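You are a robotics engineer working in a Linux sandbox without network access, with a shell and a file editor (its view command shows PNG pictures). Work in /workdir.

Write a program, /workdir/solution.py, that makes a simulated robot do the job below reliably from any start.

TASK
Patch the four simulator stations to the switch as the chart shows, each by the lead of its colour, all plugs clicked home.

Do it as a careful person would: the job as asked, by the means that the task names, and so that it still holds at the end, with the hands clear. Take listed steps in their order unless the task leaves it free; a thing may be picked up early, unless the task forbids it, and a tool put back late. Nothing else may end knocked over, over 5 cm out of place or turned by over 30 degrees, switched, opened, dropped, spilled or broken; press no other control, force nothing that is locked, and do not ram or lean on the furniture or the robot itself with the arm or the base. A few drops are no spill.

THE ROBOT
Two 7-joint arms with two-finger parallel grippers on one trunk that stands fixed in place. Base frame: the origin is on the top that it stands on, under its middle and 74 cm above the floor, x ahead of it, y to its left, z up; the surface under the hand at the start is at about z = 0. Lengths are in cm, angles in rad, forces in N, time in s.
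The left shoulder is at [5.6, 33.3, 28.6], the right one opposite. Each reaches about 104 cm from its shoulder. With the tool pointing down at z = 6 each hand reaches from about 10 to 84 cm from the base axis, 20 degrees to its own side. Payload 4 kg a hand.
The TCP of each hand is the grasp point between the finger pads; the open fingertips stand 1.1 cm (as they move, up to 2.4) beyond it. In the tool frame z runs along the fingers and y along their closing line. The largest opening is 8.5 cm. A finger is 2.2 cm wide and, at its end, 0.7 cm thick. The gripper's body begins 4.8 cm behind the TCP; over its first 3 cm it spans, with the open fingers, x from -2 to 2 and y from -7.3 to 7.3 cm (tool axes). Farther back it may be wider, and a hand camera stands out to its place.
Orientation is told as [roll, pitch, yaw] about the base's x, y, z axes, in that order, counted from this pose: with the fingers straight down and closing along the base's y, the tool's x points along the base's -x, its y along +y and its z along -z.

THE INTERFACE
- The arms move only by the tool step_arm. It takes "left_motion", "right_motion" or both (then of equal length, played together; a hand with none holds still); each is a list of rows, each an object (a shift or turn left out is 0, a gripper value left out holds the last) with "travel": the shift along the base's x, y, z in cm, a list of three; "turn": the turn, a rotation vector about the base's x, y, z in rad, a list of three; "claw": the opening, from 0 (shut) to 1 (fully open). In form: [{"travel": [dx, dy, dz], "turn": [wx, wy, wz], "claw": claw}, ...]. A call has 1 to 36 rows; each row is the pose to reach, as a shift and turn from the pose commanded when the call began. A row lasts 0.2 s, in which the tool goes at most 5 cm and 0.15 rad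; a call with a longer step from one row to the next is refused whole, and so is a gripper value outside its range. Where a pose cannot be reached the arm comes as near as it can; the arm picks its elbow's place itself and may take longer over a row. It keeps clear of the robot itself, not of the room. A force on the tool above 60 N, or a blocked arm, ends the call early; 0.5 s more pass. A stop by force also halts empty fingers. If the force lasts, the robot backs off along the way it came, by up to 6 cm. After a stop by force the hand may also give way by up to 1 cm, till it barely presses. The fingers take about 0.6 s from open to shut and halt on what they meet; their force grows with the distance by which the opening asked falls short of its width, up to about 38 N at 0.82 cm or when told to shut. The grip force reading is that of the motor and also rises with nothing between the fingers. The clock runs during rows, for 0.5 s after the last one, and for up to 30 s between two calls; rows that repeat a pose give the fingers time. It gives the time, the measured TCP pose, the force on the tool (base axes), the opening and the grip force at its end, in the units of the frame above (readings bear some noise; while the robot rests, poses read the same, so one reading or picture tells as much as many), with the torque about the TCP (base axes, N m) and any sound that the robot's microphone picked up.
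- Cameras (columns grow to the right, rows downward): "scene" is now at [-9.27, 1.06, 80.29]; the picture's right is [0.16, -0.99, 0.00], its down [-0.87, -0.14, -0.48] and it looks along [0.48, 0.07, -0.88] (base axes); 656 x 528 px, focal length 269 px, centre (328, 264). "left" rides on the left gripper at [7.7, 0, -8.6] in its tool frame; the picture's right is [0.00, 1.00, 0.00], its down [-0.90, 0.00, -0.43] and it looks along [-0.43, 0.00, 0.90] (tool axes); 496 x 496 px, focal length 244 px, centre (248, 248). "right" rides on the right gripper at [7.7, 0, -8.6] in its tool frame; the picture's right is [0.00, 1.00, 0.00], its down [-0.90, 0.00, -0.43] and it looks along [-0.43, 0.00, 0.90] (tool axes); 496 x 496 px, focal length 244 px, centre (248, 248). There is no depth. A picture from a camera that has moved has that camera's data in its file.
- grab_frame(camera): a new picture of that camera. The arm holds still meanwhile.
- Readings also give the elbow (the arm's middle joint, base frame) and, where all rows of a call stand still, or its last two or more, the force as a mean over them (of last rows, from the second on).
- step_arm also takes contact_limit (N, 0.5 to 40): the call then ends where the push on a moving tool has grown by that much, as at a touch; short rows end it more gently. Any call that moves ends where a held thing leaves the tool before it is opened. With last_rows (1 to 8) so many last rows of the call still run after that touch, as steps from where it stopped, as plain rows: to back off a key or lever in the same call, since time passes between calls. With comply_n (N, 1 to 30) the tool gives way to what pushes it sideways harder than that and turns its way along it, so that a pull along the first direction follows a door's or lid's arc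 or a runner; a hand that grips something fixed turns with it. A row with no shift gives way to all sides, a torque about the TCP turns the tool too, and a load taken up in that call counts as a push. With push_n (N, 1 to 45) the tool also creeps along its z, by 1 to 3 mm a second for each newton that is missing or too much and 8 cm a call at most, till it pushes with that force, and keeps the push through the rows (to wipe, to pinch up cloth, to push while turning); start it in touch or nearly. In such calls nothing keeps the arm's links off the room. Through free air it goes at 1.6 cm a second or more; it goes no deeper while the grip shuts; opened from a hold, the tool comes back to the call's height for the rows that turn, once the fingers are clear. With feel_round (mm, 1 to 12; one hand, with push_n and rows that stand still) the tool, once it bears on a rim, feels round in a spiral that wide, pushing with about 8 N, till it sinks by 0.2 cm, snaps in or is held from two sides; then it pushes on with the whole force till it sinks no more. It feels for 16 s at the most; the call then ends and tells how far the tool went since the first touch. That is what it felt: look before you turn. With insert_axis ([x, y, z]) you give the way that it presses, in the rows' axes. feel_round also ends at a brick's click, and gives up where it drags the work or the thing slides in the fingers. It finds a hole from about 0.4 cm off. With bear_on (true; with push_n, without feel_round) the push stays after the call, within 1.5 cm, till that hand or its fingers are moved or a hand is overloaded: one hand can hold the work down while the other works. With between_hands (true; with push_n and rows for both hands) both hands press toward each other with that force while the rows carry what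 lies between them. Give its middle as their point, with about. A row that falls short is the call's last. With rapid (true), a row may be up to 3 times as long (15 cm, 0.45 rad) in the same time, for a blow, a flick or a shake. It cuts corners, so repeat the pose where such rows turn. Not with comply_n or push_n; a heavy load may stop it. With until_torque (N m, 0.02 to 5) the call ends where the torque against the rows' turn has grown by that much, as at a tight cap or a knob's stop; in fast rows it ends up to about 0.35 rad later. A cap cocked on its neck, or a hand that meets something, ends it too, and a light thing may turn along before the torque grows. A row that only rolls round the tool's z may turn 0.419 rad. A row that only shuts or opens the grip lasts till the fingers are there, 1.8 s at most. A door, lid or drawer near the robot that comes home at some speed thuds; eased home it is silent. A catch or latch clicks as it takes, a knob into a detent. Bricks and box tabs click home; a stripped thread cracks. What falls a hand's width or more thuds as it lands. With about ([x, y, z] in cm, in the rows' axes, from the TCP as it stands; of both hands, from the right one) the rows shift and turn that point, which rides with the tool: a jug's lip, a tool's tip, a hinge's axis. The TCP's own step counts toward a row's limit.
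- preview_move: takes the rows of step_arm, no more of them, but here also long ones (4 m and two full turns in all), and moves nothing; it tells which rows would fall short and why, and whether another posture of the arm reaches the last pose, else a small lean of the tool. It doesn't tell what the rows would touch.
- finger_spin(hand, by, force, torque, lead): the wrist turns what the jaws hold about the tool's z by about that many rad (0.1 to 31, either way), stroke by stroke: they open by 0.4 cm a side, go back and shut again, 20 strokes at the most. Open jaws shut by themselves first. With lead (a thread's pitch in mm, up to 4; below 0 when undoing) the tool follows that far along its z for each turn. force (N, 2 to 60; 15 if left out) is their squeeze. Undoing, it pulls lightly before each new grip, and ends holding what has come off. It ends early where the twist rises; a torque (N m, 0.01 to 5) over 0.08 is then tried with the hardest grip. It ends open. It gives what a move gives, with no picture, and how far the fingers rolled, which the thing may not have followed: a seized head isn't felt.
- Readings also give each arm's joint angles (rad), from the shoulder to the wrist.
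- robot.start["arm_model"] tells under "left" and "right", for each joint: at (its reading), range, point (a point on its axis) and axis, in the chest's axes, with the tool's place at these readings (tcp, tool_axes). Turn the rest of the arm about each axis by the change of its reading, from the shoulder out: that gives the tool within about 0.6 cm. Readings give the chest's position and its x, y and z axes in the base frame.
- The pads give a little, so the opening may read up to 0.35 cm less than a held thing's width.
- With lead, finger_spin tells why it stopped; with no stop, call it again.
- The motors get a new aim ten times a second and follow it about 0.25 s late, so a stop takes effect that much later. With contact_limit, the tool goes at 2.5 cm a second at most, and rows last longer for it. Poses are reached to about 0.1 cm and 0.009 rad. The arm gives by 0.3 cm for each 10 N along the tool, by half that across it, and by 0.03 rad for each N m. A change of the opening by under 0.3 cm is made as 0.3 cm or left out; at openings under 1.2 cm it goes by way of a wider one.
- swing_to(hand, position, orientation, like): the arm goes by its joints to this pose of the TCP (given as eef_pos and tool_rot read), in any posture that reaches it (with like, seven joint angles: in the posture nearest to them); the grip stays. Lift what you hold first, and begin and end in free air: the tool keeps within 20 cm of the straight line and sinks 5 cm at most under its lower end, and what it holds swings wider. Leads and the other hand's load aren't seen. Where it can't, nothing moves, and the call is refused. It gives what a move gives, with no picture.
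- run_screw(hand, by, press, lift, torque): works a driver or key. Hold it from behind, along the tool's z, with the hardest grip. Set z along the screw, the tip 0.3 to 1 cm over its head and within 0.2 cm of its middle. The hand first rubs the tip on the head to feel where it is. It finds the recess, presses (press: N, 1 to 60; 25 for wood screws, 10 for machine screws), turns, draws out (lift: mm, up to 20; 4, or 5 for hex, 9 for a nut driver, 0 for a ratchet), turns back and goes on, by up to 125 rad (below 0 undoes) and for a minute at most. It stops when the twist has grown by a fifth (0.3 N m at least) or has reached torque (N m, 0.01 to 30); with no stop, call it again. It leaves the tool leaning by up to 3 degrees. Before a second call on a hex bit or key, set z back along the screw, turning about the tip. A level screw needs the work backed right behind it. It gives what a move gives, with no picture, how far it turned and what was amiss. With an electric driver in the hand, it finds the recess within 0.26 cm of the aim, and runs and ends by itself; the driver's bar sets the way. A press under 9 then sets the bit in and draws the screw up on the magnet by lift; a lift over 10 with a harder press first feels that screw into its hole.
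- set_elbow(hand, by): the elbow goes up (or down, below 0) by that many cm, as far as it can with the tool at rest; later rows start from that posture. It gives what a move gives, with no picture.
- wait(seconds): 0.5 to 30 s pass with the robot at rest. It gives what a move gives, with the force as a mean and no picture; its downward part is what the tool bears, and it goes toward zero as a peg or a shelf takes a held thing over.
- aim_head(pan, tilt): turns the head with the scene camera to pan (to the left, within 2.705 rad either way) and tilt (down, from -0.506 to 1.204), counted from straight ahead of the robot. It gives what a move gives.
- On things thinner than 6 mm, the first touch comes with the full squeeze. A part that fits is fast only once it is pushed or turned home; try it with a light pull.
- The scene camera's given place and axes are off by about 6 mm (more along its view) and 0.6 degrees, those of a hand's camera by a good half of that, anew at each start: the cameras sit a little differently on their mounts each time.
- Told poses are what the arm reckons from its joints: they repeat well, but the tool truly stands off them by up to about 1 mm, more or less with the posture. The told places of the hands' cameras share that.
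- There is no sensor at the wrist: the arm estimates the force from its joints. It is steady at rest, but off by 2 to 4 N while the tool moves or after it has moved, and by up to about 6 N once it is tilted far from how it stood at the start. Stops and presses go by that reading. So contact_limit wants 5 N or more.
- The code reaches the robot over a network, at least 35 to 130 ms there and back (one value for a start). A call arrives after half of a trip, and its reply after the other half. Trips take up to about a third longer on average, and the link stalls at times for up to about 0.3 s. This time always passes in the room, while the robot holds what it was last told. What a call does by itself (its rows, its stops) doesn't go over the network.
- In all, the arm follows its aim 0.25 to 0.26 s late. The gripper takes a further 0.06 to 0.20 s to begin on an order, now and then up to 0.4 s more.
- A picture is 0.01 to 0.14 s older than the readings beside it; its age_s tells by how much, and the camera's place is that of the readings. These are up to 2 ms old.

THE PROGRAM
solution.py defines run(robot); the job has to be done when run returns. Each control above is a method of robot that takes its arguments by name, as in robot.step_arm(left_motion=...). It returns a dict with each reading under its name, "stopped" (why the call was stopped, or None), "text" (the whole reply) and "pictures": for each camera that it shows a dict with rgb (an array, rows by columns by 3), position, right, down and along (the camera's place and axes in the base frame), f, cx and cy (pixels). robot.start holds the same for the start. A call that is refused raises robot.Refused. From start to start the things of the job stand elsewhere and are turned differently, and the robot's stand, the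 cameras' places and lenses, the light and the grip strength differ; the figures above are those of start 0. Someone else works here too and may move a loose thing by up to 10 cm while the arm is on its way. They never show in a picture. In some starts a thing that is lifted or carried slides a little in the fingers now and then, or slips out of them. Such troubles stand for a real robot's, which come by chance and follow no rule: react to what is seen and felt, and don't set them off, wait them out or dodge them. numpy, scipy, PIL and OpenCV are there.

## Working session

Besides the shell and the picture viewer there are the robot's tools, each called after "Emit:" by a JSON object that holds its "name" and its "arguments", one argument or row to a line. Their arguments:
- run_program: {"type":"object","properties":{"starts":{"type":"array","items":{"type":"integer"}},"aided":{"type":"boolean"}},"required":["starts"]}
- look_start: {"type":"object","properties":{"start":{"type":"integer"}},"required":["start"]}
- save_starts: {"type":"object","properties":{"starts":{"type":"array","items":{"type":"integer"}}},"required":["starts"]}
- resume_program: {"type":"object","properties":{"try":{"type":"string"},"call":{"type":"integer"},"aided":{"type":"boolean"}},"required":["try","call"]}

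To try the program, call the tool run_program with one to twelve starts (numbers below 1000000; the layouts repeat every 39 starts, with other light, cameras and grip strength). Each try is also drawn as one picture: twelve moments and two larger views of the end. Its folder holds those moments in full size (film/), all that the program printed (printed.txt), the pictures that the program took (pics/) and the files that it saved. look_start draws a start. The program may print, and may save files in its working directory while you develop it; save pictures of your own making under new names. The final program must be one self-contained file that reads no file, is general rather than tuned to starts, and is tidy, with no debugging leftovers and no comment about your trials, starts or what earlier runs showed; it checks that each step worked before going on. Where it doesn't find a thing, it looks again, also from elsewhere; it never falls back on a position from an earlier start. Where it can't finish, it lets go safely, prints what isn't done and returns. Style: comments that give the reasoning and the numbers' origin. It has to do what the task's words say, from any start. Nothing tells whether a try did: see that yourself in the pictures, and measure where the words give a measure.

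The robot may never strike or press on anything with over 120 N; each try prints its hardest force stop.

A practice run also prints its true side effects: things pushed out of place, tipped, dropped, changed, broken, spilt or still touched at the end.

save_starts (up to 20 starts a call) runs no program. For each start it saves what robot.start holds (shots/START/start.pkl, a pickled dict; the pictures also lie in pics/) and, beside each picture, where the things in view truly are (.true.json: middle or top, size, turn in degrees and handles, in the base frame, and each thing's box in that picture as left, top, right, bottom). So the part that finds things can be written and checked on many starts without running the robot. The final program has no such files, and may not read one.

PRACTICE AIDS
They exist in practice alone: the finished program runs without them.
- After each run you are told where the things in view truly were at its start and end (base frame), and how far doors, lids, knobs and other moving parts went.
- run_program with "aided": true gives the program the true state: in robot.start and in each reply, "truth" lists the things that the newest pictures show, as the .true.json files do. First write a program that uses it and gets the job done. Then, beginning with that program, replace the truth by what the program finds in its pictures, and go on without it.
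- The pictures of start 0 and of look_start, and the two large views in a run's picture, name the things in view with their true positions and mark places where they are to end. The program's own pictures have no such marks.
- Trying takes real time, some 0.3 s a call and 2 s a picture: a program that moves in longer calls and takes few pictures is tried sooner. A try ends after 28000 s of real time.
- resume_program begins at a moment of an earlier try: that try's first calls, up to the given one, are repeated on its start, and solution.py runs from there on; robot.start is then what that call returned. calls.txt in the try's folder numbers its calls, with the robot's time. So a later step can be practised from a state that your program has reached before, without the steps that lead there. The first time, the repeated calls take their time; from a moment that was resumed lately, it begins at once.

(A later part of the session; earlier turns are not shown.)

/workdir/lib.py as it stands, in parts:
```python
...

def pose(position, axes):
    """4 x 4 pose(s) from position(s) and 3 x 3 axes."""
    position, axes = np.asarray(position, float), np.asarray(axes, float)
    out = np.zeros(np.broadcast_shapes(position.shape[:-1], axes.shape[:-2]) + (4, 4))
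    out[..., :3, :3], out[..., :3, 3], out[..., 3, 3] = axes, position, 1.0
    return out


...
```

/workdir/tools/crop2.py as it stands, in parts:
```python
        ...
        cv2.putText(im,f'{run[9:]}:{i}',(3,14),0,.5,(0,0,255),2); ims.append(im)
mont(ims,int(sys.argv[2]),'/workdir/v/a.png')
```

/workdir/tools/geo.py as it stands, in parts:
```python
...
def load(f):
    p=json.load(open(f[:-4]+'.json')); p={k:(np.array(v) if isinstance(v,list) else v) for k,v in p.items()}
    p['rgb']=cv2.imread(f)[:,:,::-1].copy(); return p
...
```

Emit:
{"name": "run_program", "arguments": {
  "starts": [188,189,191,193,194,196,226,208,212,201,220,214]
}}

```text
start 188: the program ran to its end; ended at 887 s after 418 calls; force stops 0; side effects: none; picture: runs/048_start188/film.png
truly, at the start (base frame, cm): red patch lead middle [28.9, 22.6, 0.3]; red network plug middle [24.3, 9.7, 0.7], turned 169.0 degrees; red network plug middle [28.4, 9.0, 0.7], turned 169.0 degrees; yellow patch lead middle [27.7, -19.2, 0.3]; yellow network plug middle [26.1, -5.7, 0.7], turned -2.0 degrees; yellow network plug middle [30.3, -5.8, 0.7], turned -2.0 degrees; green patch lead middle [16.1, 22.7, 0.3]; green network plug middle [14.4, 9.2, 0.7], turned -178.0 degrees; green network plug middle [18.6, 9.3, 0.7], turned -178.0 degrees; purple patch lead middle [15.7, -10.9, 0.3]; purple network plug middle [19.3, 2.3, 0.7], turned -24.0 degrees; purple network plug middle [23.1, 0.6, 0.7], turned -24.0 degrees; patch chart middle [55.0, 7.4, 13.3], turned -92.0 degrees
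truly, at the end (base frame, cm): red patch lead middle [35.9, 17.2, 8.5]; red network plug middle [36.7, 3.8, 6.8], turned 91.0 degrees; red network plug middle [36.7, 17.8, 6.8], turned 90.0 degrees; yellow patch lead middle [35.1, 8.2, 7.3]; yellow network plug middle [36.7, 24.5, 6.8], turned 90.0 degrees; yellow network plug middle [36.7, -1.8, 6.8], turned 90.0 degrees; green patch lead middle [34.4, 6.0, 7.1]; green network plug middle [36.7, -7.3, 6.8], turned 89.0 degrees; green network plug middle [36.7, 11.0, 6.8], turned 90.0 degrees; purple patch lead middle [36.2, 6.6, 10.2]; purple network plug middle [36.7, -13.0, 6.8], turned 90.0 degrees; purple network plug middle [36.7, 21.2, 6.8], turned 90.0 degrees; small spray bottle middle [31.6, -57.0, 5.0], turned -90.0 degrees; lens brush middle [24.9, -57.0, 4.8], turned -90.0 degrees; swab tube middle [38.3, -57.0, 4.0], turned -90.0 degrees; teal caddy middle [28.4, -72.5, 1.4], turned -90.0 degrees
the fingers closed to 1.48 cm, not squarely on the yellow boot

start 189: the program ran to its end; ended at 2404 s after 1042 calls; force stops 0; side effects: none; picture: runs/048_start189/film.png
truly, at the start (base frame, cm): red patch lead middle [26.9, 29.6, 0.3]; red network plug middle [25.4, 16.0, 0.7], turned -177.0 degrees; red network plug middle [29.6, 16.2, 0.7], turned -177.0 degrees; yellow patch lead middle [26.3, -15.0, 0.4]; yellow network plug middle [25.8, -1.4, 0.7], turned -8.0 degrees; yellow network plug middle [29.9, -1.7, 0.7], turned -6.0 degrees; green patch lead middle [19.8, 33.1, 0.3]; green network plug middle [17.0, 19.7, 0.7], turned 177.0 degrees; green network plug middle [21.2, 19.5, 0.7], turned 177.0 degrees; purple patch lead middle [23.9, -13.0, 0.4]; purple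 network plug middle [18.2, -0.8, 0.7], turned 8.0 degrees; purple network plug middle [22.1, 0.7, 0.7], turned 17.0 degrees; patch chart middle [55.7, 7.4, 13.3], turned -92.0 degrees; orange cloth middle [29.7, -40.3, 1.9], its own corners [[22.6, -34.1, 2.8], [27.5, -40.0, 0.1], [25.6, -46.3, 0.1], [36.6, -33.2, 0.1]], 27% lying open
truly, at the end (base frame, cm): red patch lead middle [34.1, 13.9, 8.8]; red network plug middle [36.7, 3.8, 6.8], turned -90.0 degrees; red network plug middle [36.7, 17.8, 6.8], turned 90.0 degrees; yellow patch lead middle [34.1, 9.6, 6.2]; yellow network plug middle [36.7, 24.6, 6.8], turned 90.0 degrees; yellow network plug middle [36.7, -1.8, 6.8], turned 90.0 degrees; green patch lead middle [36.1, 5.2, 11.9]; green network plug middle [36.7, -7.4, 6.8], turned 90.0 degrees; green network plug middle [36.7, 11.1, 6.8], turned 91.0 degrees; purple patch lead middle [34.2, 4.2, 6.5]; purple network plug middle [36.7, 21.2, 6.9], turned 90.0 degrees; purple network plug middle [36.7, -12.9, 6.9], turned 90.0 degrees; small spray bottle middle [31.6, -57.0, 5.0], turned -90.0 degrees; lens brush middle [24.9, -57.0, 4.8], turned -90.0 degrees; swab tube middle [38.3, -57.0, 4.0], turned -90.0 degrees; teal caddy middle [28.4, -72.5, 1.4], turned -90.0 degrees
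as it is held, the purple plug can't reach a port
the red plug has come out of its port
the fingers met something over the red plug
the right arm was stopped in row 3 (right hand): the force on the tool changed by as much as was asked; the commanded pose now lies on the row's line, as far along as the tool got
the right arm was stopped in row 2 (right hand): the force on the tool changed by as much as was asked; the commanded pose now lies on the row's line, as far along as the tool got
the fingers missed the red boot
the red plug is not where it was
the fingers missed the red boot
the fingers missed the red boot
the red plug is not where it was
the fingers missed the red boot
the fingers missed the red cord
the red plug has slipped
the fingers closed to 1.48 cm, not squarely on the red boot
as it is held, the red plug can't reach a port
as it is held, the red plug can't reach a port
the fingers missed the red cord

start 191: the program ran to its end; ended at 1093 s after 460 calls; force stops 0; side effects: none; picture: runs/048_start191/film.png
truly, at the start (base frame, cm): red patch lead middle [31.3, 29.7, 0.3]; red network plug middle [29.8, 16.0, 0.7], turned -177.0 degrees; red network plug middle [34.0, 16.3, 0.7], turned -177.0 degrees; yellow patch lead middle [31.3, -4.8, 0.3]; yellow network plug middle [30.7, 8.8, 0.7], turned -6.0 degrees; yellow network plug middle [34.8, 8.4, 0.7], turned -6.0 degrees; green patch lead middle [23.6, 32.0, 0.3]; green network plug middle [21.9, 18.4, 0.7], turned -178.0 degrees; green network plug middle [26.1, 18.5, 0.7], turned -178.0 degrees; purple patch lead middle [22.0, -13.2, 0.3]; purple network plug middle [23.4, 0.4, 0.7], turned -14.0 degrees; purple network plug middle [27.5, -0.6, 0.7], turned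 -14.0 degrees; patch chart middle [62.1, 12.6, 13.3], turned -91.0 degrees; orange cloth middle [34.7, -35.3, 1.9], its own corners [[27.6, -29.1, 2.8], [32.4, -35.0, 0.1], [30.6, -41.3, 0.1], [41.6, -28.2, 0.1]], 27% lying open
truly, at the end (base frame, cm): red patch lead middle [40.0, 12.3, 6.8]; red network plug middle [41.7, 22.8, 6.8], turned -90.0 degrees; red network plug middle [41.7, 8.8, 6.8], turned 90.0 degrees; yellow patch lead middle [46.9, 16.5, 10.9]; yellow network plug middle [41.7, 29.6, 6.8], turned 90.0 degrees; yellow network plug middle [41.7, 3.2, 6.8], turned 90.0 degrees; green patch lead middle [40.8, 12.6, 9.1]; green network plug middle [41.7, -2.4, 6.8], turned 89.0 degrees; green network plug middle [41.7, 16.0, 6.8], turned 91.0 degrees; purple patch lead middle [38.6, 9.4, 10.8]; purple network plug middle [41.7, 26.2, 6.8], turned -91.0 degrees; purple network plug middle [41.7, -8.0, 6.8], turned 90.0 degrees; teal caddy middle [33.3, -67.5, 1.4], turned -90.0 degrees; lens brush middle [29.9, -52.0, 4.8], turned -90.0 degrees; air duster can middle [23.3, -52.0, 5.0], turned -90.0 degrees; small spray bottle middle [36.6, -52.0, 5.0], turned -90.0 degrees
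as it is held, the red plug can't reach a port
as it is held, the green plug can't reach a port
as it is held, the purple plug can't reach a port

start 193: the program ran to its end; ended at 1693 s after 720 calls; force stops 1, the hardest at 60 N; side effects: none; picture: runs/048_start193/film.png
truly, at the start (base frame, cm): red patch lead middle [30.6, 26.5, 0.4]; red network plug middle [25.0, 14.1, 0.7], turned 164.0 degrees; red network plug middle [29.0, 13.0, 0.7], turned 164.0 degrees; yellow patch lead middle [30.3, -15.0, 0.3]; yellow network plug middle [24.8, -3.1, 0.7], turned 27.0 degrees; yellow network plug middle [28.6, -1.2, 0.7], turned 27.0 degrees; green patch lead middle [24.2, 34.5, 0.2]; green network plug middle [19.2, 21.7, 0.7], turned 168.0 degrees; green network plug middle [23.3, 20.8, 0.7], turned 168.0 degrees; purple patch lead middle [16.4, -6.7, 0.3]; purple network plug middle [16.1, 6.9, 0.7], turned -8.0 degrees; purple network plug middle [20.3, 6.4, 0.7], turned -8.0 degrees; patch chart middle [56.3, -1.3, 13.3], turned -89.0 degrees
truly, at the end (base frame, cm): red patch lead middle [36.2, 17.6, 9.2]; red network plug middle [36.7, 3.8, 6.8], turned 90.0 degrees; red network plug middle [36.7, 17.9, 6.8], turned 90.0 degrees; yellow patch lead middle [36.0, 7.6, 8.2]; yellow network plug middle [36.7, 24.6, 6.8], turned 91.0 degrees; yellow network plug middle [36.7, -1.8, 6.8], turned 90.0 degrees; green patch lead middle [35.8, 7.5, 9.0]; green network plug middle [36.7, -7.4, 6.8], turned 90.0 degrees; green network plug middle [36.7, 11.0, 6.8], turned 91.0 degrees; purple patch lead middle [35.2, 7.1, 9.7]; purple network plug middle [36.7, -13.0, 6.8], turned -90.0 degrees; purple network plug middle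 [36.7, 21.2, 6.8], turned 90.0 degrees; small spray bottle middle [31.6, -57.0, 5.0], turned -90.0 degrees; lens brush middle [24.9, -57.0, 4.8], turned -90.0 degrees; swab tube middle [38.3, -57.0, 4.0], turned -90.0 degrees; teal caddy middle [28.4, -72.5, 1.4], turned -90.0 degrees
as it is held, the yellow plug can't reach a port
as it is held, the yellow plug can't reach a port
the yellow plug did not click home
as it is held, the green plug can't reach a port
the right arm was stopped in row 21 (right hand): the force on the tool changed by as much as was asked; the commanded pose now lies on the row's line, as far along as the tool got
as it is held, the green plug can't reach a port
as it is held, the purple plug can't reach a port
the right arm was stopped in row 10 (right hand): the force on the tool changed by as much as was asked; the commanded pose now lies on the row's line, as far along as the tool got

start 194: the program ran to its end; ended at 1425 s after 662 calls; force stops 1, the hardest at 72 N; side effects: none; picture: runs/048_start194/film.png
truly, at the start (base frame, cm): red patch lead middle [28.0, 23.8, 0.3]; red network plug middle [26.2, 10.2, 0.7], turned -179.0 degrees; red network plug middle [30.4, 10.3, 0.7], turned -179.0 degrees; yellow patch lead middle [30.1, -15.7, 0.3]; yellow network plug middle [24.0, -3.9, 0.7], turned 26.0 degrees; yellow network plug middle [27.7, -2.0, 0.7], turned 26.0 degrees; green patch lead middle [21.4, 13.6, 0.3]; green network plug middle [25.6, 3.8, 0.7], turned 177.0 degrees; green network plug middle [29.8, 3.5, 0.7], turned 177.0 degrees; purple patch lead middle [11.6, -16.7, 0.3]; purple network plug middle [14.3, -3.3, 0.7], turned -20.0 degrees; purple network plug middle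 [18.3, -4.7, 0.7], turned -20.0 degrees; patch chart middle [55.4, 4.4, 13.3], turned -91.0 degrees
truly, at the end (base frame, cm): red patch lead middle [34.9, 14.6, 8.7]; red network plug middle [36.7, 3.8, 6.8], turned 89.0 degrees; red network plug middle [36.7, 17.8, 6.8], turned 90.0 degrees; yellow patch lead middle [33.9, 7.9, 9.8]; yellow network plug middle [36.7, 24.6, 6.8], turned -90.0 degrees; yellow network plug middle [36.7, -1.8, 6.8], turned 91.0 degrees; green patch lead middle [32.8, 1.8, 6.2]; green network plug middle [36.7, -7.4, 6.8], turned 90.0 degrees; green network plug middle [36.7, 11.0, 6.8], turned 91.0 degrees; purple patch lead middle [34.8, 6.2, 8.3]; purple network plug middle [36.7, 21.2, 6.8], turned 90.0 degrees; purple network plug middle [36.7, -12.9, 6.8], turned 90.0 degrees; small spray bottle middle [31.6, -57.0, 5.0], turned -90.0 degrees; lens brush middle [24.9, -57.0, 4.8], turned -90.0 degrees; swab tube middle [38.3, -57.0, 4.0], turned -90.0 degrees; teal caddy middle [28.4, -72.5, 1.4], turned -90.0 degrees
as it is held, the yellow plug can't reach a port
the green plug has slipped
as it is held, the green plug can't reach a port
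the yellow plug has come out of its port

start 196: the program ran to its end; ended at 1175 s after 505 calls; force stops 0; side effects: none; picture: runs/048_start196/film.png
truly, at the start (base frame, cm): red patch lead middle [30.7, 37.8, 0.4]; red network plug middle [30.1, 24.8, 0.7], turned -173.0 degrees; red network plug middle [34.0, 23.9, 0.7], turned -171.0 degrees; yellow patch lead middle [31.5, 3.0, 0.3]; yellow network plug middle [29.5, 16.6, 0.7], turned -1.0 degrees; yellow network plug middle [33.8, 16.5, 0.7], turned -1.0 degrees; green patch lead middle [26.1, 44.9, 0.3]; green network plug middle [23.7, 31.4, 0.7], turned -180.0 degrees; green network plug middle [27.8, 31.5, 0.7], turned 174.0 degrees; purple patch lead middle [31.0, -12.6, 0.3]; purple network plug middle [23.8, -1.0, 0.7], turned 23.0 degrees; purple network plug middle [27.7, 0.6, 0.7], turned 24.0 degrees; patch chart middle [59.6, 17.9, 13.3], turned -90.0 degrees; orange cloth middle [34.7, -30.3, 1.9], its own corners [[27.6, -24.1, 2.8], [32.4, -30.0, 0.1], [30.6, -36.3, 0.1], [41.6, -23.2, 0.1]], 27% lying open
truly, at the end (base frame, cm): red patch lead middle [38.9, 24.2, 7.6]; red network plug middle [41.7, 13.8, 6.8], turned -90.0 degrees; red network plug middle [41.7, 27.9, 6.9], turned 89.0 degrees; yellow patch lead middle [41.7, 21.4, 16.0]; yellow network plug middle [41.7, 34.6, 6.8], turned 90.0 degrees; yellow network plug middle [41.7, 8.2, 6.8], turned 90.0 degrees; green patch lead middle [40.5, 15.3, 7.7]; green network plug middle [41.7, 21.0, 6.9], turned -90.0 degrees; green network plug middle [41.7, 2.6, 6.8], turned -90.0 degrees; purple patch lead middle [43.0, 12.3, 10.8]; purple network plug middle [41.7, -3.0, 6.8], turned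 90.0 degrees; purple network plug middle [41.7, 31.2, 6.8], turned 90.0 degrees; teal caddy middle [33.3, -62.5, 1.4], turned -90.0 degrees; lens brush middle [29.9, -47.0, 4.8], turned -90.0 degrees; air duster can middle [23.3, -47.0, 5.0], turned -90.0 degrees; small spray bottle middle [36.6, -47.0, 5.0], turned -90.0 degrees
as it is held, the green plug can't reach a port
as it is held, the red plug can't reach a port
as it is held, the yellow plug can't reach a port

start 226: the program ran to its end; ended at 2198 s after 967 calls; force stops 0; side effects: none; picture: runs/048_start226/film.png
truly, at the start (base frame, cm): red patch lead middle [31.3, 58.6, 0.3]; red network plug middle [30.9, 44.9, 0.7], turned -173.0 degrees; red network plug middle [35.1, 45.5, 0.7], turned -173.0 degrees; yellow patch lead middle [31.7, 15.9, 0.3]; yellow network plug middle [31.2, 29.6, 0.7], turned -6.0 degrees; yellow network plug middle [35.3, 29.1, 0.7], turned -7.0 degrees; green patch lead middle [14.7, 58.4, 0.3]; green network plug middle [18.7, 45.3, 0.7], turned -154.0 degrees; green network plug middle [22.5, 47.1, 0.7], turned -154.0 degrees; purple patch lead middle [20.1, 19.5, 0.3]; purple network plug middle [20.5, 33.2, 0.7], turned -11.0 degrees; purple network plug middle [24.7, 32.4, 0.7], turned -11.0 degrees; orange cloth middle [34.7, -5.3, 1.9], its own corners [[27.6, 0.9, 2.8], [32.4, -5.0, 0.1], [30.6, -11.3, 0.1], [41.6, 1.8, 0.1]], 27% lying open; small spray bottle middle [36.6, -22.0, 5.0], turned -90.0 degrees; swab tube middle [43.3, -22.0, 4.0], turned -90.0 degrees; lens brush middle [29.9, -22.0, 4.8], turned -90.0 degrees
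truly, at the end (base frame, cm): red patch lead middle [39.0, 50.3, 6.5]; red network plug middle [41.7, 38.8, 6.8], turned 91.0 degrees; red network plug middle [41.7, 52.8, 6.8], turned -91.0 degrees; yellow patch lead middle [46.2, 46.5, 12.7]; yellow network plug middle [41.7, 59.6, 6.8], turned 90.0 degrees; yellow network plug middle [41.7, 33.2, 6.8], turned 90.0 degrees; green patch lead middle [35.8, 35.0, 9.0]; green network plug middle [41.7, 46.0, 6.8], turned -89.0 degrees; purple patch lead middle [41.7, 39.0, 11.1]; purple network plug middle [41.7, 22.0, 6.8], turned -91.0 degrees; purple network plug middle [41.7, 56.2, 6.8], turned 88.0 degrees; yellow stop collar middle [44.1, -64.3, 0.5], turned -90.0 degrees; teal caddy middle [33.3, -37.5, 1.4], turned -90.0 degrees
the left arm fell short of its way
as it is held, the green plug can't reach a port
the green plug has missed its port
no free way for the right arm
no free way for the right arm
no free way for the right arm
no free way for the right arm
the fingers missed the green cord
as it is held, the purple plug can't reach a port
no free way for the right arm
no free way for the right arm
no free way for the right arm
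the right arm fell short of its way
no free way for the left arm
as it is held, the green plug can't reach a port

start 208: the program ran to its end; ended at 1439 s after 670 calls; force stops 0; side effects: none; picture: runs/048_start208/film.png
truly, at the start (base frame, cm): red patch lead middle [23.9, 26.5, 0.4]; red network plug middle [21.5, 12.7, 0.7], turned 175.0 degrees; red network plug middle [25.7, 13.4, 0.7], turned 178.0 degrees; yellow patch lead middle [21.1, -12.3, 0.3]; yellow network plug middle [18.5, 1.2, 0.7], turned 2.0 degrees; yellow network plug middle [22.7, 1.4, 0.7], turned 2.0 degrees; green patch lead middle [18.7, 27.0, 0.3]; green network plug middle [10.5, 16.2, 0.7], turned 152.0 degrees; green network plug middle [14.1, 14.0, 0.7], turned 158.0 degrees; purple patch lead middle [16.1, -7.0, 0.4]; purple network plug middle [8.4, 4.3, 0.7], turned 25.0 degrees; purple network plug middle [12.2, 6.1, 0.7], turned 25.0 degrees; patch chart middle [51.4, 5.9, 13.3], turned -88.0 degrees
truly, at the end (base frame, cm): red patch lead middle [32.2, 21.1, 9.2]; red network plug middle [31.7, 22.8, 6.8], turned 90.0 degrees; red network plug middle [31.7, 8.9, 6.8], turned 90.0 degrees; yellow patch lead middle [30.0, 13.3, 7.5]; yellow network plug middle [31.7, 29.6, 6.8], turned 90.0 degrees; yellow network plug middle [31.7, 3.2, 6.8], turned 90.0 degrees; green patch lead middle [29.3, 11.1, 7.5]; green network plug middle [31.7, -2.4, 6.8], turned 89.0 degrees; green network plug middle [31.7, 16.0, 6.8], turned 90.0 degrees; purple patch lead middle [30.5, 9.8, 9.0]; purple network plug middle [31.7, -8.0, 6.8], turned 90.0 degrees; purple network plug middle [31.7, 26.2, 6.8], turned 89.0 degrees; teal caddy middle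 [23.4, -67.5, 1.4], turned -90.0 degrees; swab tube middle [33.3, -52.0, 4.0], turned -90.0 degrees; small spray bottle middle [26.6, -52.0, 5.0], turned -90.0 degrees; lens brush middle [19.9, -52.0, 4.8], turned -90.0 degrees
the fingers closed to 1.52 cm, not squarely on the red boot
the fingers closed to 1.52 cm, not squarely on the red boot
as it is held, the red plug can't reach a port
as it is held, the red plug can't reach a port
the right arm was stopped in row 3 (right hand): the held thing left the tool; the commanded pose is now the measured one
the red plug has slipped
as it is held, the red plug can't reach a port
as it is held, the red plug can't reach a port
no free way for the right arm

start 212: the program ran to its end; ended at 1748 s after 705 calls; force stops 0; side effects: none; picture: runs/048_start212/film.png
truly, at the start (base frame, cm): red patch lead middle [22.8, 26.6, 0.3]; red network plug middle [20.5, 13.1, 0.7], turned 179.0 degrees; red network plug middle [24.7, 13.0, 0.7], turned 180.0 degrees; yellow patch lead middle [20.0, -12.2, 0.3]; yellow network plug middle [20.5, 1.4, 0.7], turned -7.0 degrees; yellow network plug middle [24.6, 0.7, 0.7], turned -15.0 degrees; green patch lead middle [19.8, 38.2, 0.3]; green network plug middle [12.7, 26.5, 0.7], turned 153.0 degrees; green network plug middle [16.5, 25.0, 0.7], turned 159.0 degrees; purple patch lead middle [14.0, -8.6, 0.3]; purple network plug middle [12.5, 5.2, 0.7], turned -1.0 degrees; purple network plug middle [16.5, 4.6, 0.7], turned -5.0 degrees; patch chart middle [51.6, 18.2, 13.3], turned -87.0 degrees
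truly, at the end (base frame, cm): red patch lead middle [39.7, 16.1, 13.9]; red network plug middle [31.7, 22.8, 6.8], turned 90.0 degrees; red network plug middle [31.7, 8.8, 6.8], turned 90.0 degrees; yellow patch lead middle [35.3, 17.2, 14.3]; yellow network plug middle [31.7, 29.6, 6.8], turned -90.0 degrees; yellow network plug middle [31.7, 3.2, 6.8], turned 91.0 degrees; green patch lead middle [30.7, 8.5, 6.9]; green network plug middle [31.7, -2.4, 6.8], turned 91.0 degrees; green network plug middle [31.7, 16.0, 6.8], turned -90.0 degrees; purple patch lead middle [31.2, 9.2, 10.7]; purple network plug middle [31.7, 26.2, 6.8], turned 90.0 degrees; purple network plug middle [31.7, -8.0, 6.8], turned 91.0 degrees; teal caddy middle [23.3, -67.5, 1.4], turned -90.0 degrees; swab tube middle [33.3, -52.0, 4.0], turned -90.0 degrees; small spray bottle middle [26.6, -52.0, 5.0], turned -90.0 degrees; lens brush middle [19.9, -52.0, 4.8], turned -90.0 degrees
the fingers closed to 1.48 cm, not squarely on the green boot
as it is held, the green plug can't reach a port
the fingers met something over the yellow plug
as it is held, the yellow plug can't reach a port
the right arm fell short of its way
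the purple plug has missed its port
no free way for the right arm

start 201: the program ran to its end; ended at 1151 s after 509 calls; force stops 0; side effects: none; picture: runs/048_start201/film.png
truly, at the start (base frame, cm): red patch lead middle [27.0, 30.8, 0.4]; red network plug middle [25.6, 17.3, 0.7], turned 179.0 degrees; red network plug middle [29.4, 17.2, 0.7], turned -177.0 degrees; yellow patch lead middle [22.7, -13.8, 0.3]; yellow network plug middle [25.3, -0.4, 0.7], turned -20.0 degrees; yellow network plug middle [29.2, -1.8, 0.7], turned -20.0 degrees; green patch lead middle [22.4, 30.4, 0.3]; green network plug middle [15.3, 18.6, 0.7], turned 159.0 degrees; green network plug middle [19.1, 17.2, 0.7], turned 157.0 degrees; purple patch lead middle [17.4, -3.7, 0.3]; purple network plug middle [17.4, 10.0, 0.7], turned -9.0 degrees; purple network plug middle [21.5, 9.3, 0.7], turned -9.0 degrees; patch chart middle [55.6, 10.4, 13.3], turned -89.0 degrees
truly, at the end (base frame, cm): red patch lead middle [35.8, 17.2, 8.9]; red network plug middle [36.7, 3.8, 6.8], turned 90.0 degrees; red network plug middle [36.7, 17.8, 6.8], turned 91.0 degrees; yellow patch lead middle [39.1, 11.3, 9.4]; yellow network plug middle [36.7, 24.5, 6.8], turned 89.0 degrees; yellow network plug middle [36.7, -1.8, 6.8], turned 91.0 degrees; green patch lead middle [35.5, 7.7, 8.5]; green network plug middle [36.7, 11.0, 6.8], turned -90.0 degrees; green network plug middle [36.7, -7.4, 6.8], turned -90.0 degrees; purple patch lead middle [36.4, 7.6, 11.0]; purple network plug middle [36.7, 21.2, 6.8], turned 90.0 degrees; purple network plug middle [36.7, -13.0, 6.8], turned 90.0 degrees; small spray bottle middle [31.6, -57.0, 5.0], turned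 -90.0 degrees; lens brush middle [24.9, -57.0, 4.8], turned -90.0 degrees; swab tube middle [38.3, -57.0, 4.0], turned -90.0 degrees; teal caddy middle [28.3, -72.5, 1.4], turned -90.0 degrees
as it is held, the green plug can't reach a port

start 220: the program ran to its end; ended at 1560 s after 641 calls; force stops 0; side effects: none; picture: runs/048_start220/film.png
truly, at the start (base frame, cm): red patch lead middle [33.7, 22.9, 0.3]; red network plug middle [29.2, 10.0, 0.7], turned 170.0 degrees; red network plug middle [33.4, 9.2, 0.7], turned 170.0 degrees; yellow patch lead middle [32.3, -10.6, 0.3]; yellow network plug middle [30.3, 2.9, 0.7], turned 0.0 degrees; yellow network plug middle [34.5, 2.9, 0.7], turned -1.0 degrees; green patch lead middle [22.8, 29.8, 0.3]; green network plug middle [24.6, 16.3, 0.7], turned -163.0 degrees; green network plug middle [28.6, 17.5, 0.7], turned -163.0 degrees; purple patch lead middle [24.3, -4.3, 0.3]; purple network plug middle [17.0, 7.3, 0.7], turned 24.0 degrees; purple network plug middle [20.9, 9.0, 0.7], turned 24.0 degrees; patch chart middle [59.8, 8.9, 13.3], turned -90.0 degrees; orange cloth middle [34.7, -40.3, 1.9], its own corners [[27.6, -34.1, 2.8], [32.5, -40.0, 0.1], [30.6, -46.3, 0.1], [41.6, -33.2, 0.1]], 27% lying open
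truly, at the end (base frame, cm): red patch lead middle [41.1, 18.7, 6.6]; red network plug middle [41.7, 4.0, 6.8], turned 90.0 degrees; red network plug middle [41.7, 17.8, 6.8], turned 91.0 degrees; yellow patch lead middle [41.0, 9.8, 8.7]; yellow network plug middle [41.7, 24.6, 6.8], turned -90.0 degrees; green patch lead middle [39.0, 5.1, 7.0]; green network plug middle [41.7, -7.4, 6.8], turned 90.0 degrees; green network plug middle [41.6, 10.9, 7.0], turned 90.0 degrees; purple patch lead middle [40.2, 5.5, 9.8]; purple network plug middle [41.7, -13.0, 6.8], turned -90.0 degrees; purple network plug middle [41.7, 21.2, 6.8], turned -90.0 degrees; lens brush middle [29.9, -57.0, 4.8], turned -90.0 degrees; air duster can middle [23.3, -57.0, 5.0], turned -90.0 degrees; small spray bottle middle [36.6, -57.0, 5.0], turned -90.0 degrees; teal caddy middle [33.4, -72.5, 1.4], turned -90.0 degrees; swab tube middle [43.3, -57.0, 4.0], turned -90.0 degrees
as it is held, the red plug can't reach a port
as it is held, the yellow plug can't reach a port
the left arm was stopped in row 5 (left hand): the force on the tool changed by as much as was asked; the commanded pose now lies on the row's line, as far along as the tool got
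as it is held, the yellow plug can't reach a port
the purple plug has missed its port
as it is held, the purple plug can't reach a port
the fingers closed to 1.48 cm, not squarely on the purple boot
the fingers closed to 1.48 cm, not squarely on the purple boot

start 214: the program ran to its end; ended at 2393 s after 1026 calls; force stops 0; side effects: none; picture: runs/048_start214/film.png
truly, at the start (base frame, cm): red patch lead middle [35.1, 29.4, 0.3]; red network plug middle [30.0, 16.8, 0.7], turned 167.0 degrees; red network plug middle [34.1, 15.7, 0.7], turned 167.0 degrees; yellow patch lead middle [28.8, -15.1, 0.4]; yellow network plug middle [30.2, -0.5, 0.7], turned -8.0 degrees; yellow network plug middle [33.9, -3.7, 0.7], turned -6.0 degrees; green patch lead middle [29.5, 24.8, 0.4]; green network plug middle [20.6, 15.1, 0.7], turned 150.0 degrees; green network plug middle [23.5, 12.0, 0.7], turned 146.0 degrees; purple patch lead middle [29.1, -16.1, 0.5]; purple network plug middle [21.2, -4.4, 0.7], turned 25.0 degrees; purple network plug middle [25.3, -3.4, 0.7], turned 30.0 degrees; patch chart middle [60.1, 10.7, 13.3], turned -87.0 degrees
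truly, at the end (base frame, cm): red patch lead middle [39.4, 12.0, 6.8]; red network plug middle [41.7, 3.8, 6.8], turned 90.0 degrees; yellow patch lead middle [41.7, 5.4, 11.1]; yellow network plug middle [41.7, -1.8, 6.8], turned -89.0 degrees; yellow network plug middle [41.7, 24.5, 6.8], turned 90.0 degrees; green patch lead middle [38.8, 5.7, 6.2]; green network plug middle [41.7, 11.0, 7.0], turned 90.0 degrees; green network plug middle [41.7, -7.3, 6.8], turned 90.0 degrees; purple patch lead middle [39.8, 3.4, 9.1]; purple network plug middle [41.7, 21.1, 7.0], turned 90.0 degrees; purple network plug middle [41.7, -12.8, 6.9], turned 90.0 degrees; lens brush middle [29.9, -57.0, 4.8], turned -90.0 degrees; air duster can middle [23.3, -57.0, 5.0], turned -90.0 degrees; small spray bottle middle [36.6, -57.0, 5.0], turned -90.0 degrees; teal caddy middle [33.3, -72.5, 1.4], turned -90.0 degrees; swab tube middle [43.3, -57.0, 4.0], turned -90.0 degrees
as it is held, the red plug can't reach a port
the fingers met something over the red plug
the fingers met something over the red plug
the fingers met something over the red plug
the fingers met something over the red plug
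as it is held, the yellow plug can't reach a port
as it is held, the yellow plug can't reach a port
the yellow plug has slipped
as it is held, the yellow plug can't reach a port
the yellow plug has slipped
the fingers closed to 1.47 cm, not squarely on the yellow boot
the yellow plug has slipped
the yellow plug is not where it was
the green plug has come out of its port
as it is held, the green plug can't reach a port
as it is held, the yellow plug can't reach a port
the fingers met something over the yellow plug
the right arm was stopped in row 8 (right hand): the held thing left the tool; the commanded pose is now the measured one
```

```bash
cd /workdir && cp solution.py old/solution_048.py && cp -r src old/src_048 && for d in runs/048_*; do echo "== $d $(tail -1 $d/calls.txt | cut -c1-60)"; cut -c1-130 $d/printed.txt; done
```

```text
== runs/048_start188 418 886.8 s swing_to
the fingers closed to 1.48 cm, not squarely on the yellow boot
== runs/048_start189 1042 2404.4 s swing_to
as it is held, the purple plug can't reach a port
the red plug has come out of its port
the fingers met something over the red plug
the right arm was stopped in row 3 (right hand): the force on the tool changed by as much as was asked; the commanded pose now lie
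the right arm was stopped in row 2 (right hand): the force on the tool changed by as much as was asked; the commanded pose now lie
the fingers missed the red boot
the red plug is not where it was
the fingers missed the red boot
the fingers missed the red boot
the red plug is not where it was
the fingers missed the red boot
the fingers missed the red cord
the red plug has slipped
the fingers closed to 1.48 cm, not squarely on the red boot
as it is held, the red plug can't reach a port
as it is held, the red plug can't reach a port
the fingers missed the red cord
== runs/048_start191 460 1093.3 s swing_to
as it is held, the red plug can't reach a port
as it is held, the green plug can't reach a port
as it is held, the purple plug can't reach a port
== runs/048_start193 720 1692.9 s swing_to
as it is held, the yellow plug can't reach a port
as it is held, the yellow plug can't reach a port
the yellow plug did not click home
as it is held, the green plug can't reach a port
the right arm was stopped in row 21 (right hand): the force on the tool changed by as much as was asked; the commanded pose now li
as it is held, the green plug can't reach a port
as it is held, the purple plug can't reach a port
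the right arm was stopped in row 10 (right hand): the force on the tool changed by as much as was asked; the commanded pose now li
== runs/048_start194 662 1425.2 s swing_to
as it is held, the yellow plug can't reach a port
the green plug has slipped
as it is held, the green plug can't reach a port
the yellow plug has come out of its port
== runs/048_start196 505 1174.8 s swing_to
as it is held, the green plug can't reach a port
as it is held, the red plug can't reach a port
as it is held, the yellow plug can't reach a port
== runs/048_start201 509 1151.4 s swing_to
as it is held, the green plug can't reach a port
== runs/048_start208 670 1438.7 s swing_to
the fingers closed to 1.52 cm, not squarely on the red boot
the fingers closed to 1.52 cm, not squarely on the red boot
as it is held, the red plug can't reach a port
as it is held, the red plug can't reach a port
the right arm was stopped in row 3 (right hand): the held thing left the tool; the commanded pose is now the measured one
the red plug has slipped
as it is held, the red plug can't reach a port
as it is held, the red plug can't reach a port
no free way for the right arm
== runs/048_start212 705 1748.2 s swing_to
the fingers closed to 1.48 cm, not squarely on the green boot
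as it is held, the green plug can't reach a port
the fingers met something over the yellow plug
as it is held, the yellow plug can't reach a port
the right arm fell short of its way
the purple plug has missed its port
no free way for the right arm
== runs/048_start214 1026 2392.8 s swing_to
as it is held, the red plug can't reach a port
the fingers met something over the red plug
the fingers met something over the red plug
the fingers met something over the red plug
the fingers met something over the red plug
as it is held, the yellow plug can't reach a port
as it is held, the yellow plug can't reach a port
the yellow plug has slipped
as it is held, the yellow plug can't reach a port
the yellow plug has slipped
the fingers closed to 1.47 cm, not squarely on the yellow boot
the yellow plug has slipped
the yellow plug is not where it was
the green plug has come out of its port
as it is held, the green plug can't reach a port
as it is held, the yellow plug can't reach a port
the fingers met something over the yellow plug
the right arm was stopped in row 8 (right hand): the held thing left the tool; the commanded pose is now the measured one
== runs/048_start220 641 1559.8 s swing_to
as it is held, the red plug can't reach a port
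as it is held, the yellow plug can't reach a port
the left arm was stopped in row 5 (left hand): the force on the tool changed by as much as was asked; the commanded pose now lies 
as it is held, the yellow plug can't reach a port
the purple plug has missed its port
as it is held, the purple plug can't reach a port
the fingers closed to 1.48 cm, not squarely on the purple boot
the fingers closed to 1.48 cm, not squarely on the purple boot
== runs/048_start226 935 2197.5 s swing_to
the left arm fell short of its way
as it is held, the green plug can't reach a port
the green plug has missed its port
no free way for the right arm
no free way for the right arm
no free way for the right arm
no free way for the right arm
the fingers missed the green cord
as it is held, the purple plug can't reach a port
no free way for the right arm
no free way for the right arm
no free way for the right arm
the right arm fell short of its way
no free way for the left arm
as it is held, the green plug can't reach a port
```

```bash
cd /workdir && for s in 226 220 214; do ls runs/048_start$s; ls runs/048_start$s/pics | tail -14; ls runs/048_start$s/film | tail -3; tail -32 runs/048_start$s/calls.txt | tr '\n' ';'; echo; done
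```

```text
calls.txt
film
film.png
pics
printed.txt
solution.py
976_left.json
976_left.png
978_left.json
978_left.png
982_left.json
982_left.png
987_left.json
987_left.png
989_left.json
989_left.png
995_left.json
995_left.png
998_left.json
998_left.png
09_1542s.png
10_1800s.png
11_2198s.png
904 2129.0 s step_arm;905 2129.1 s grab_frame;906 2130.1 s step_arm;907 2131.0 s step_arm;908 2131.9 s step_arm;909 2132.9 s step_arm;910 2133.8 s step_arm;911 2134.8 s step_arm;912 2135.9 s step_arm;913 2138.2 s step_arm;914 2142.8 s step_arm;915 2144.6 s step_arm;916 2147.4 s swing_to;917 2150.3 s swing_to;918 2153.9 s swing_to;919 2157.1 s swing_to;920 2160.2 s swing_to;921 2162.3 s swing_to;922 2162.4 s grab_frame;923 2171.8 s swing_to;924 2171.9 s grab_frame;925 2174.0 s swing_to;926 2176.9 s swing_to;927 2179.9 s swing_to;928 2182.9 s swing_to;929 2186.3 s swing_to;930 2186.4 s grab_frame;931 2189.5 s swing_to;932 2192.4 s swing_to;933 2192.4 s grab_frame;934 2195.0 s swing_to;935 2197.5 s swing_to;
calls.txt
film
film.png
pics
printed.txt
solution.py
668_right.json
668_right.png
670_right.json
670_right.png
673_right.json
673_right.png
690_right.json
690_right.png
692_right.json
692_right.png
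695_right.json
695_right.png
697_right.json
697_right.png
09_1110s.png
10_1372s.png
11_1560s.png
610 1485.5 s step_arm;611 1485.7 s grab_frame;612 1488.1 s step_arm;613 1494.3 s step_arm;614 1494.5 s grab_frame;615 1495.6 s step_arm;616 1496.6 s step_arm;617 1497.7 s step_arm;618 1498.7 s step_arm;619 1499.8 s step_arm;620 1500.8 s step_arm;621 1501.9 s step_arm;622 1504.4 s step_arm;623 1509.0 s step_arm;624 1511.5 s step_arm;625 1515.0 s swing_to;626 1518.2 s swing_to;627 1521.2 s swing_to;628 1524.1 s swing_to;629 1527.0 s swing_to;630 1527.2 s grab_frame;631 1535.3 s swing_to;632 1535.5 s grab_frame;633 1538.7 s swing_to;634 1540.5 s swing_to;635 1540.6 s grab_frame;636 1547.2 s swing_to;637 1547.4 s grab_frame;638 1551.2 s swing_to;639 1554.1 s swing_to;640 1557.0 s swing_to;641 1559.8 s swing_to;
calls.txt
film
film.png
pics
printed.txt
solution.py
972_right.json
972_right.png
979_right.json
979_right.png
982_right.json
982_right.png
984_right.json
984_right.png
989_right.json
989_right.png
991_right.json
991_right.png
998_right.json
998_right.png
09_1582s.png
10_1955s.png
11_2393s.png
995 2329.0 s step_arm;996 2330.0 s step_arm;997 2331.0 s step_arm;998 2331.9 s step_arm;999 2332.9 s step_arm;1000 2333.8 s step_arm;1001 2334.8 s step_arm;1002 2335.8 s step_arm;1003 2336.7 s step_arm;1004 2337.7 s step_arm;1005 2338.7 s step_arm;1006 2339.6 s step_arm;1007 2340.6 s step_arm;1008 2341.5 s step_arm;1009 2343.9 s step_arm;1010 2348.5 s step_arm;1011 2352.7 s step_arm;1012 2355.7 s swing_to;1013 2358.5 s swing_to;1014 2361.4 s swing_to;1015 2361.5 s grab_frame;1016 2369.7 s swing_to;1017 2369.8 s grab_frame;1018 2372.8 s swing_to;1019 2374.6 s swing_to;1020 2374.6 s grab_frame;1021 2381.1 s swing_to;1022 2381.1 s grab_frame;1023 2384.7 s swing_to;1024 2387.4 s swing_to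;1025 2390.1 s swing_to;1026 2392.8 s swing_to;
```

View /workdir/runs/048_start214/film.png

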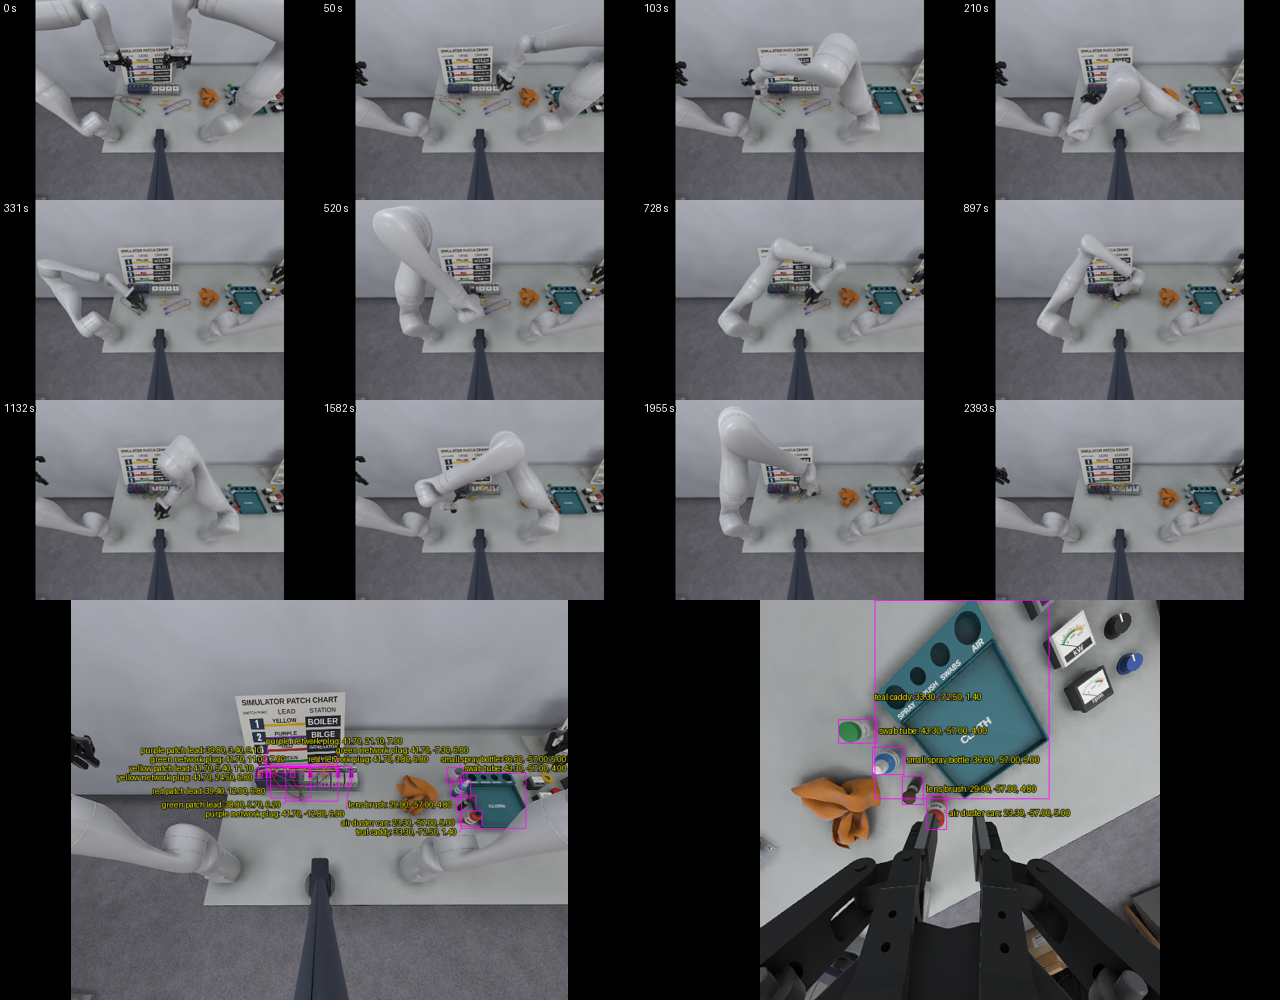

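```bash
cd /workdir && cat > tools/last4.py <<'E'
# last4.py run:railx:raily ... -> v/a.png : the last four pictures, cropped about the ports
import sys,glob,json,cv2,numpy as np,os
rows=[]
for a in sys.argv[1:]:
    run,x,y=a.split(':'); x=float(x); y=float(y)
    fs=sorted(glob.glob(f'/workdir/runs/{run}/pics/*.png'),key=lambda f:int(os.path.basename(f).split('_')[0]))[-4:]
    row=[]
    for f in fs:
        j=json.load(open(f[:-3]+'json')); im=cv2.imread(f)
        c=j.get('camera',j); P=np.array(c['position']); R=np.c_[c['right'],c['down'],c['along']]
        best=None
        for yy in (6.8,-15.6):
            l=(np.array([x,y+yy,7.5])-P)@R; px=np.array([c['cx'],c['cy']])+c['f']*l[:2]/l[2]
            if best is None or np.linalg.norm(l)<best[0]: best=(np.linalg.norm(l),px)
        M=np.array([[1.9,0,240-1.9*best[1][0]],[0,1.9,200-1.9*best[1][1]]])
        im=cv2.warpAffine(im,M,(480,400),flags=cv2.INTER_CUBIC); cv2.putText(im,run[9:]+' '+os.path.basename(f),(3,14),0,.5,(0,0,255),2); row.append(im)
    rows.append(np.hstack(row))
cv2.imwrite('/workdir/v/a.png',np.vstack(rows))
E
cat runs/048_start214/pics/998_right.json | head -c 600; python tools/last4.py 048_start226:41.7:46 048_start220:41.7:11 048_start214:41.7:11
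```

```text
{"position": [33.97, 4.01, 22.89], "right": [0.8821, 0.4649, -0.0757], "down": [0.4635, -0.8854, -0.0358], "along": [-0.0837, -0.0036, -0.9965], "f": 244.4, "cx": 248.0, "cy": 248.0, "age_s": 0.135}
```

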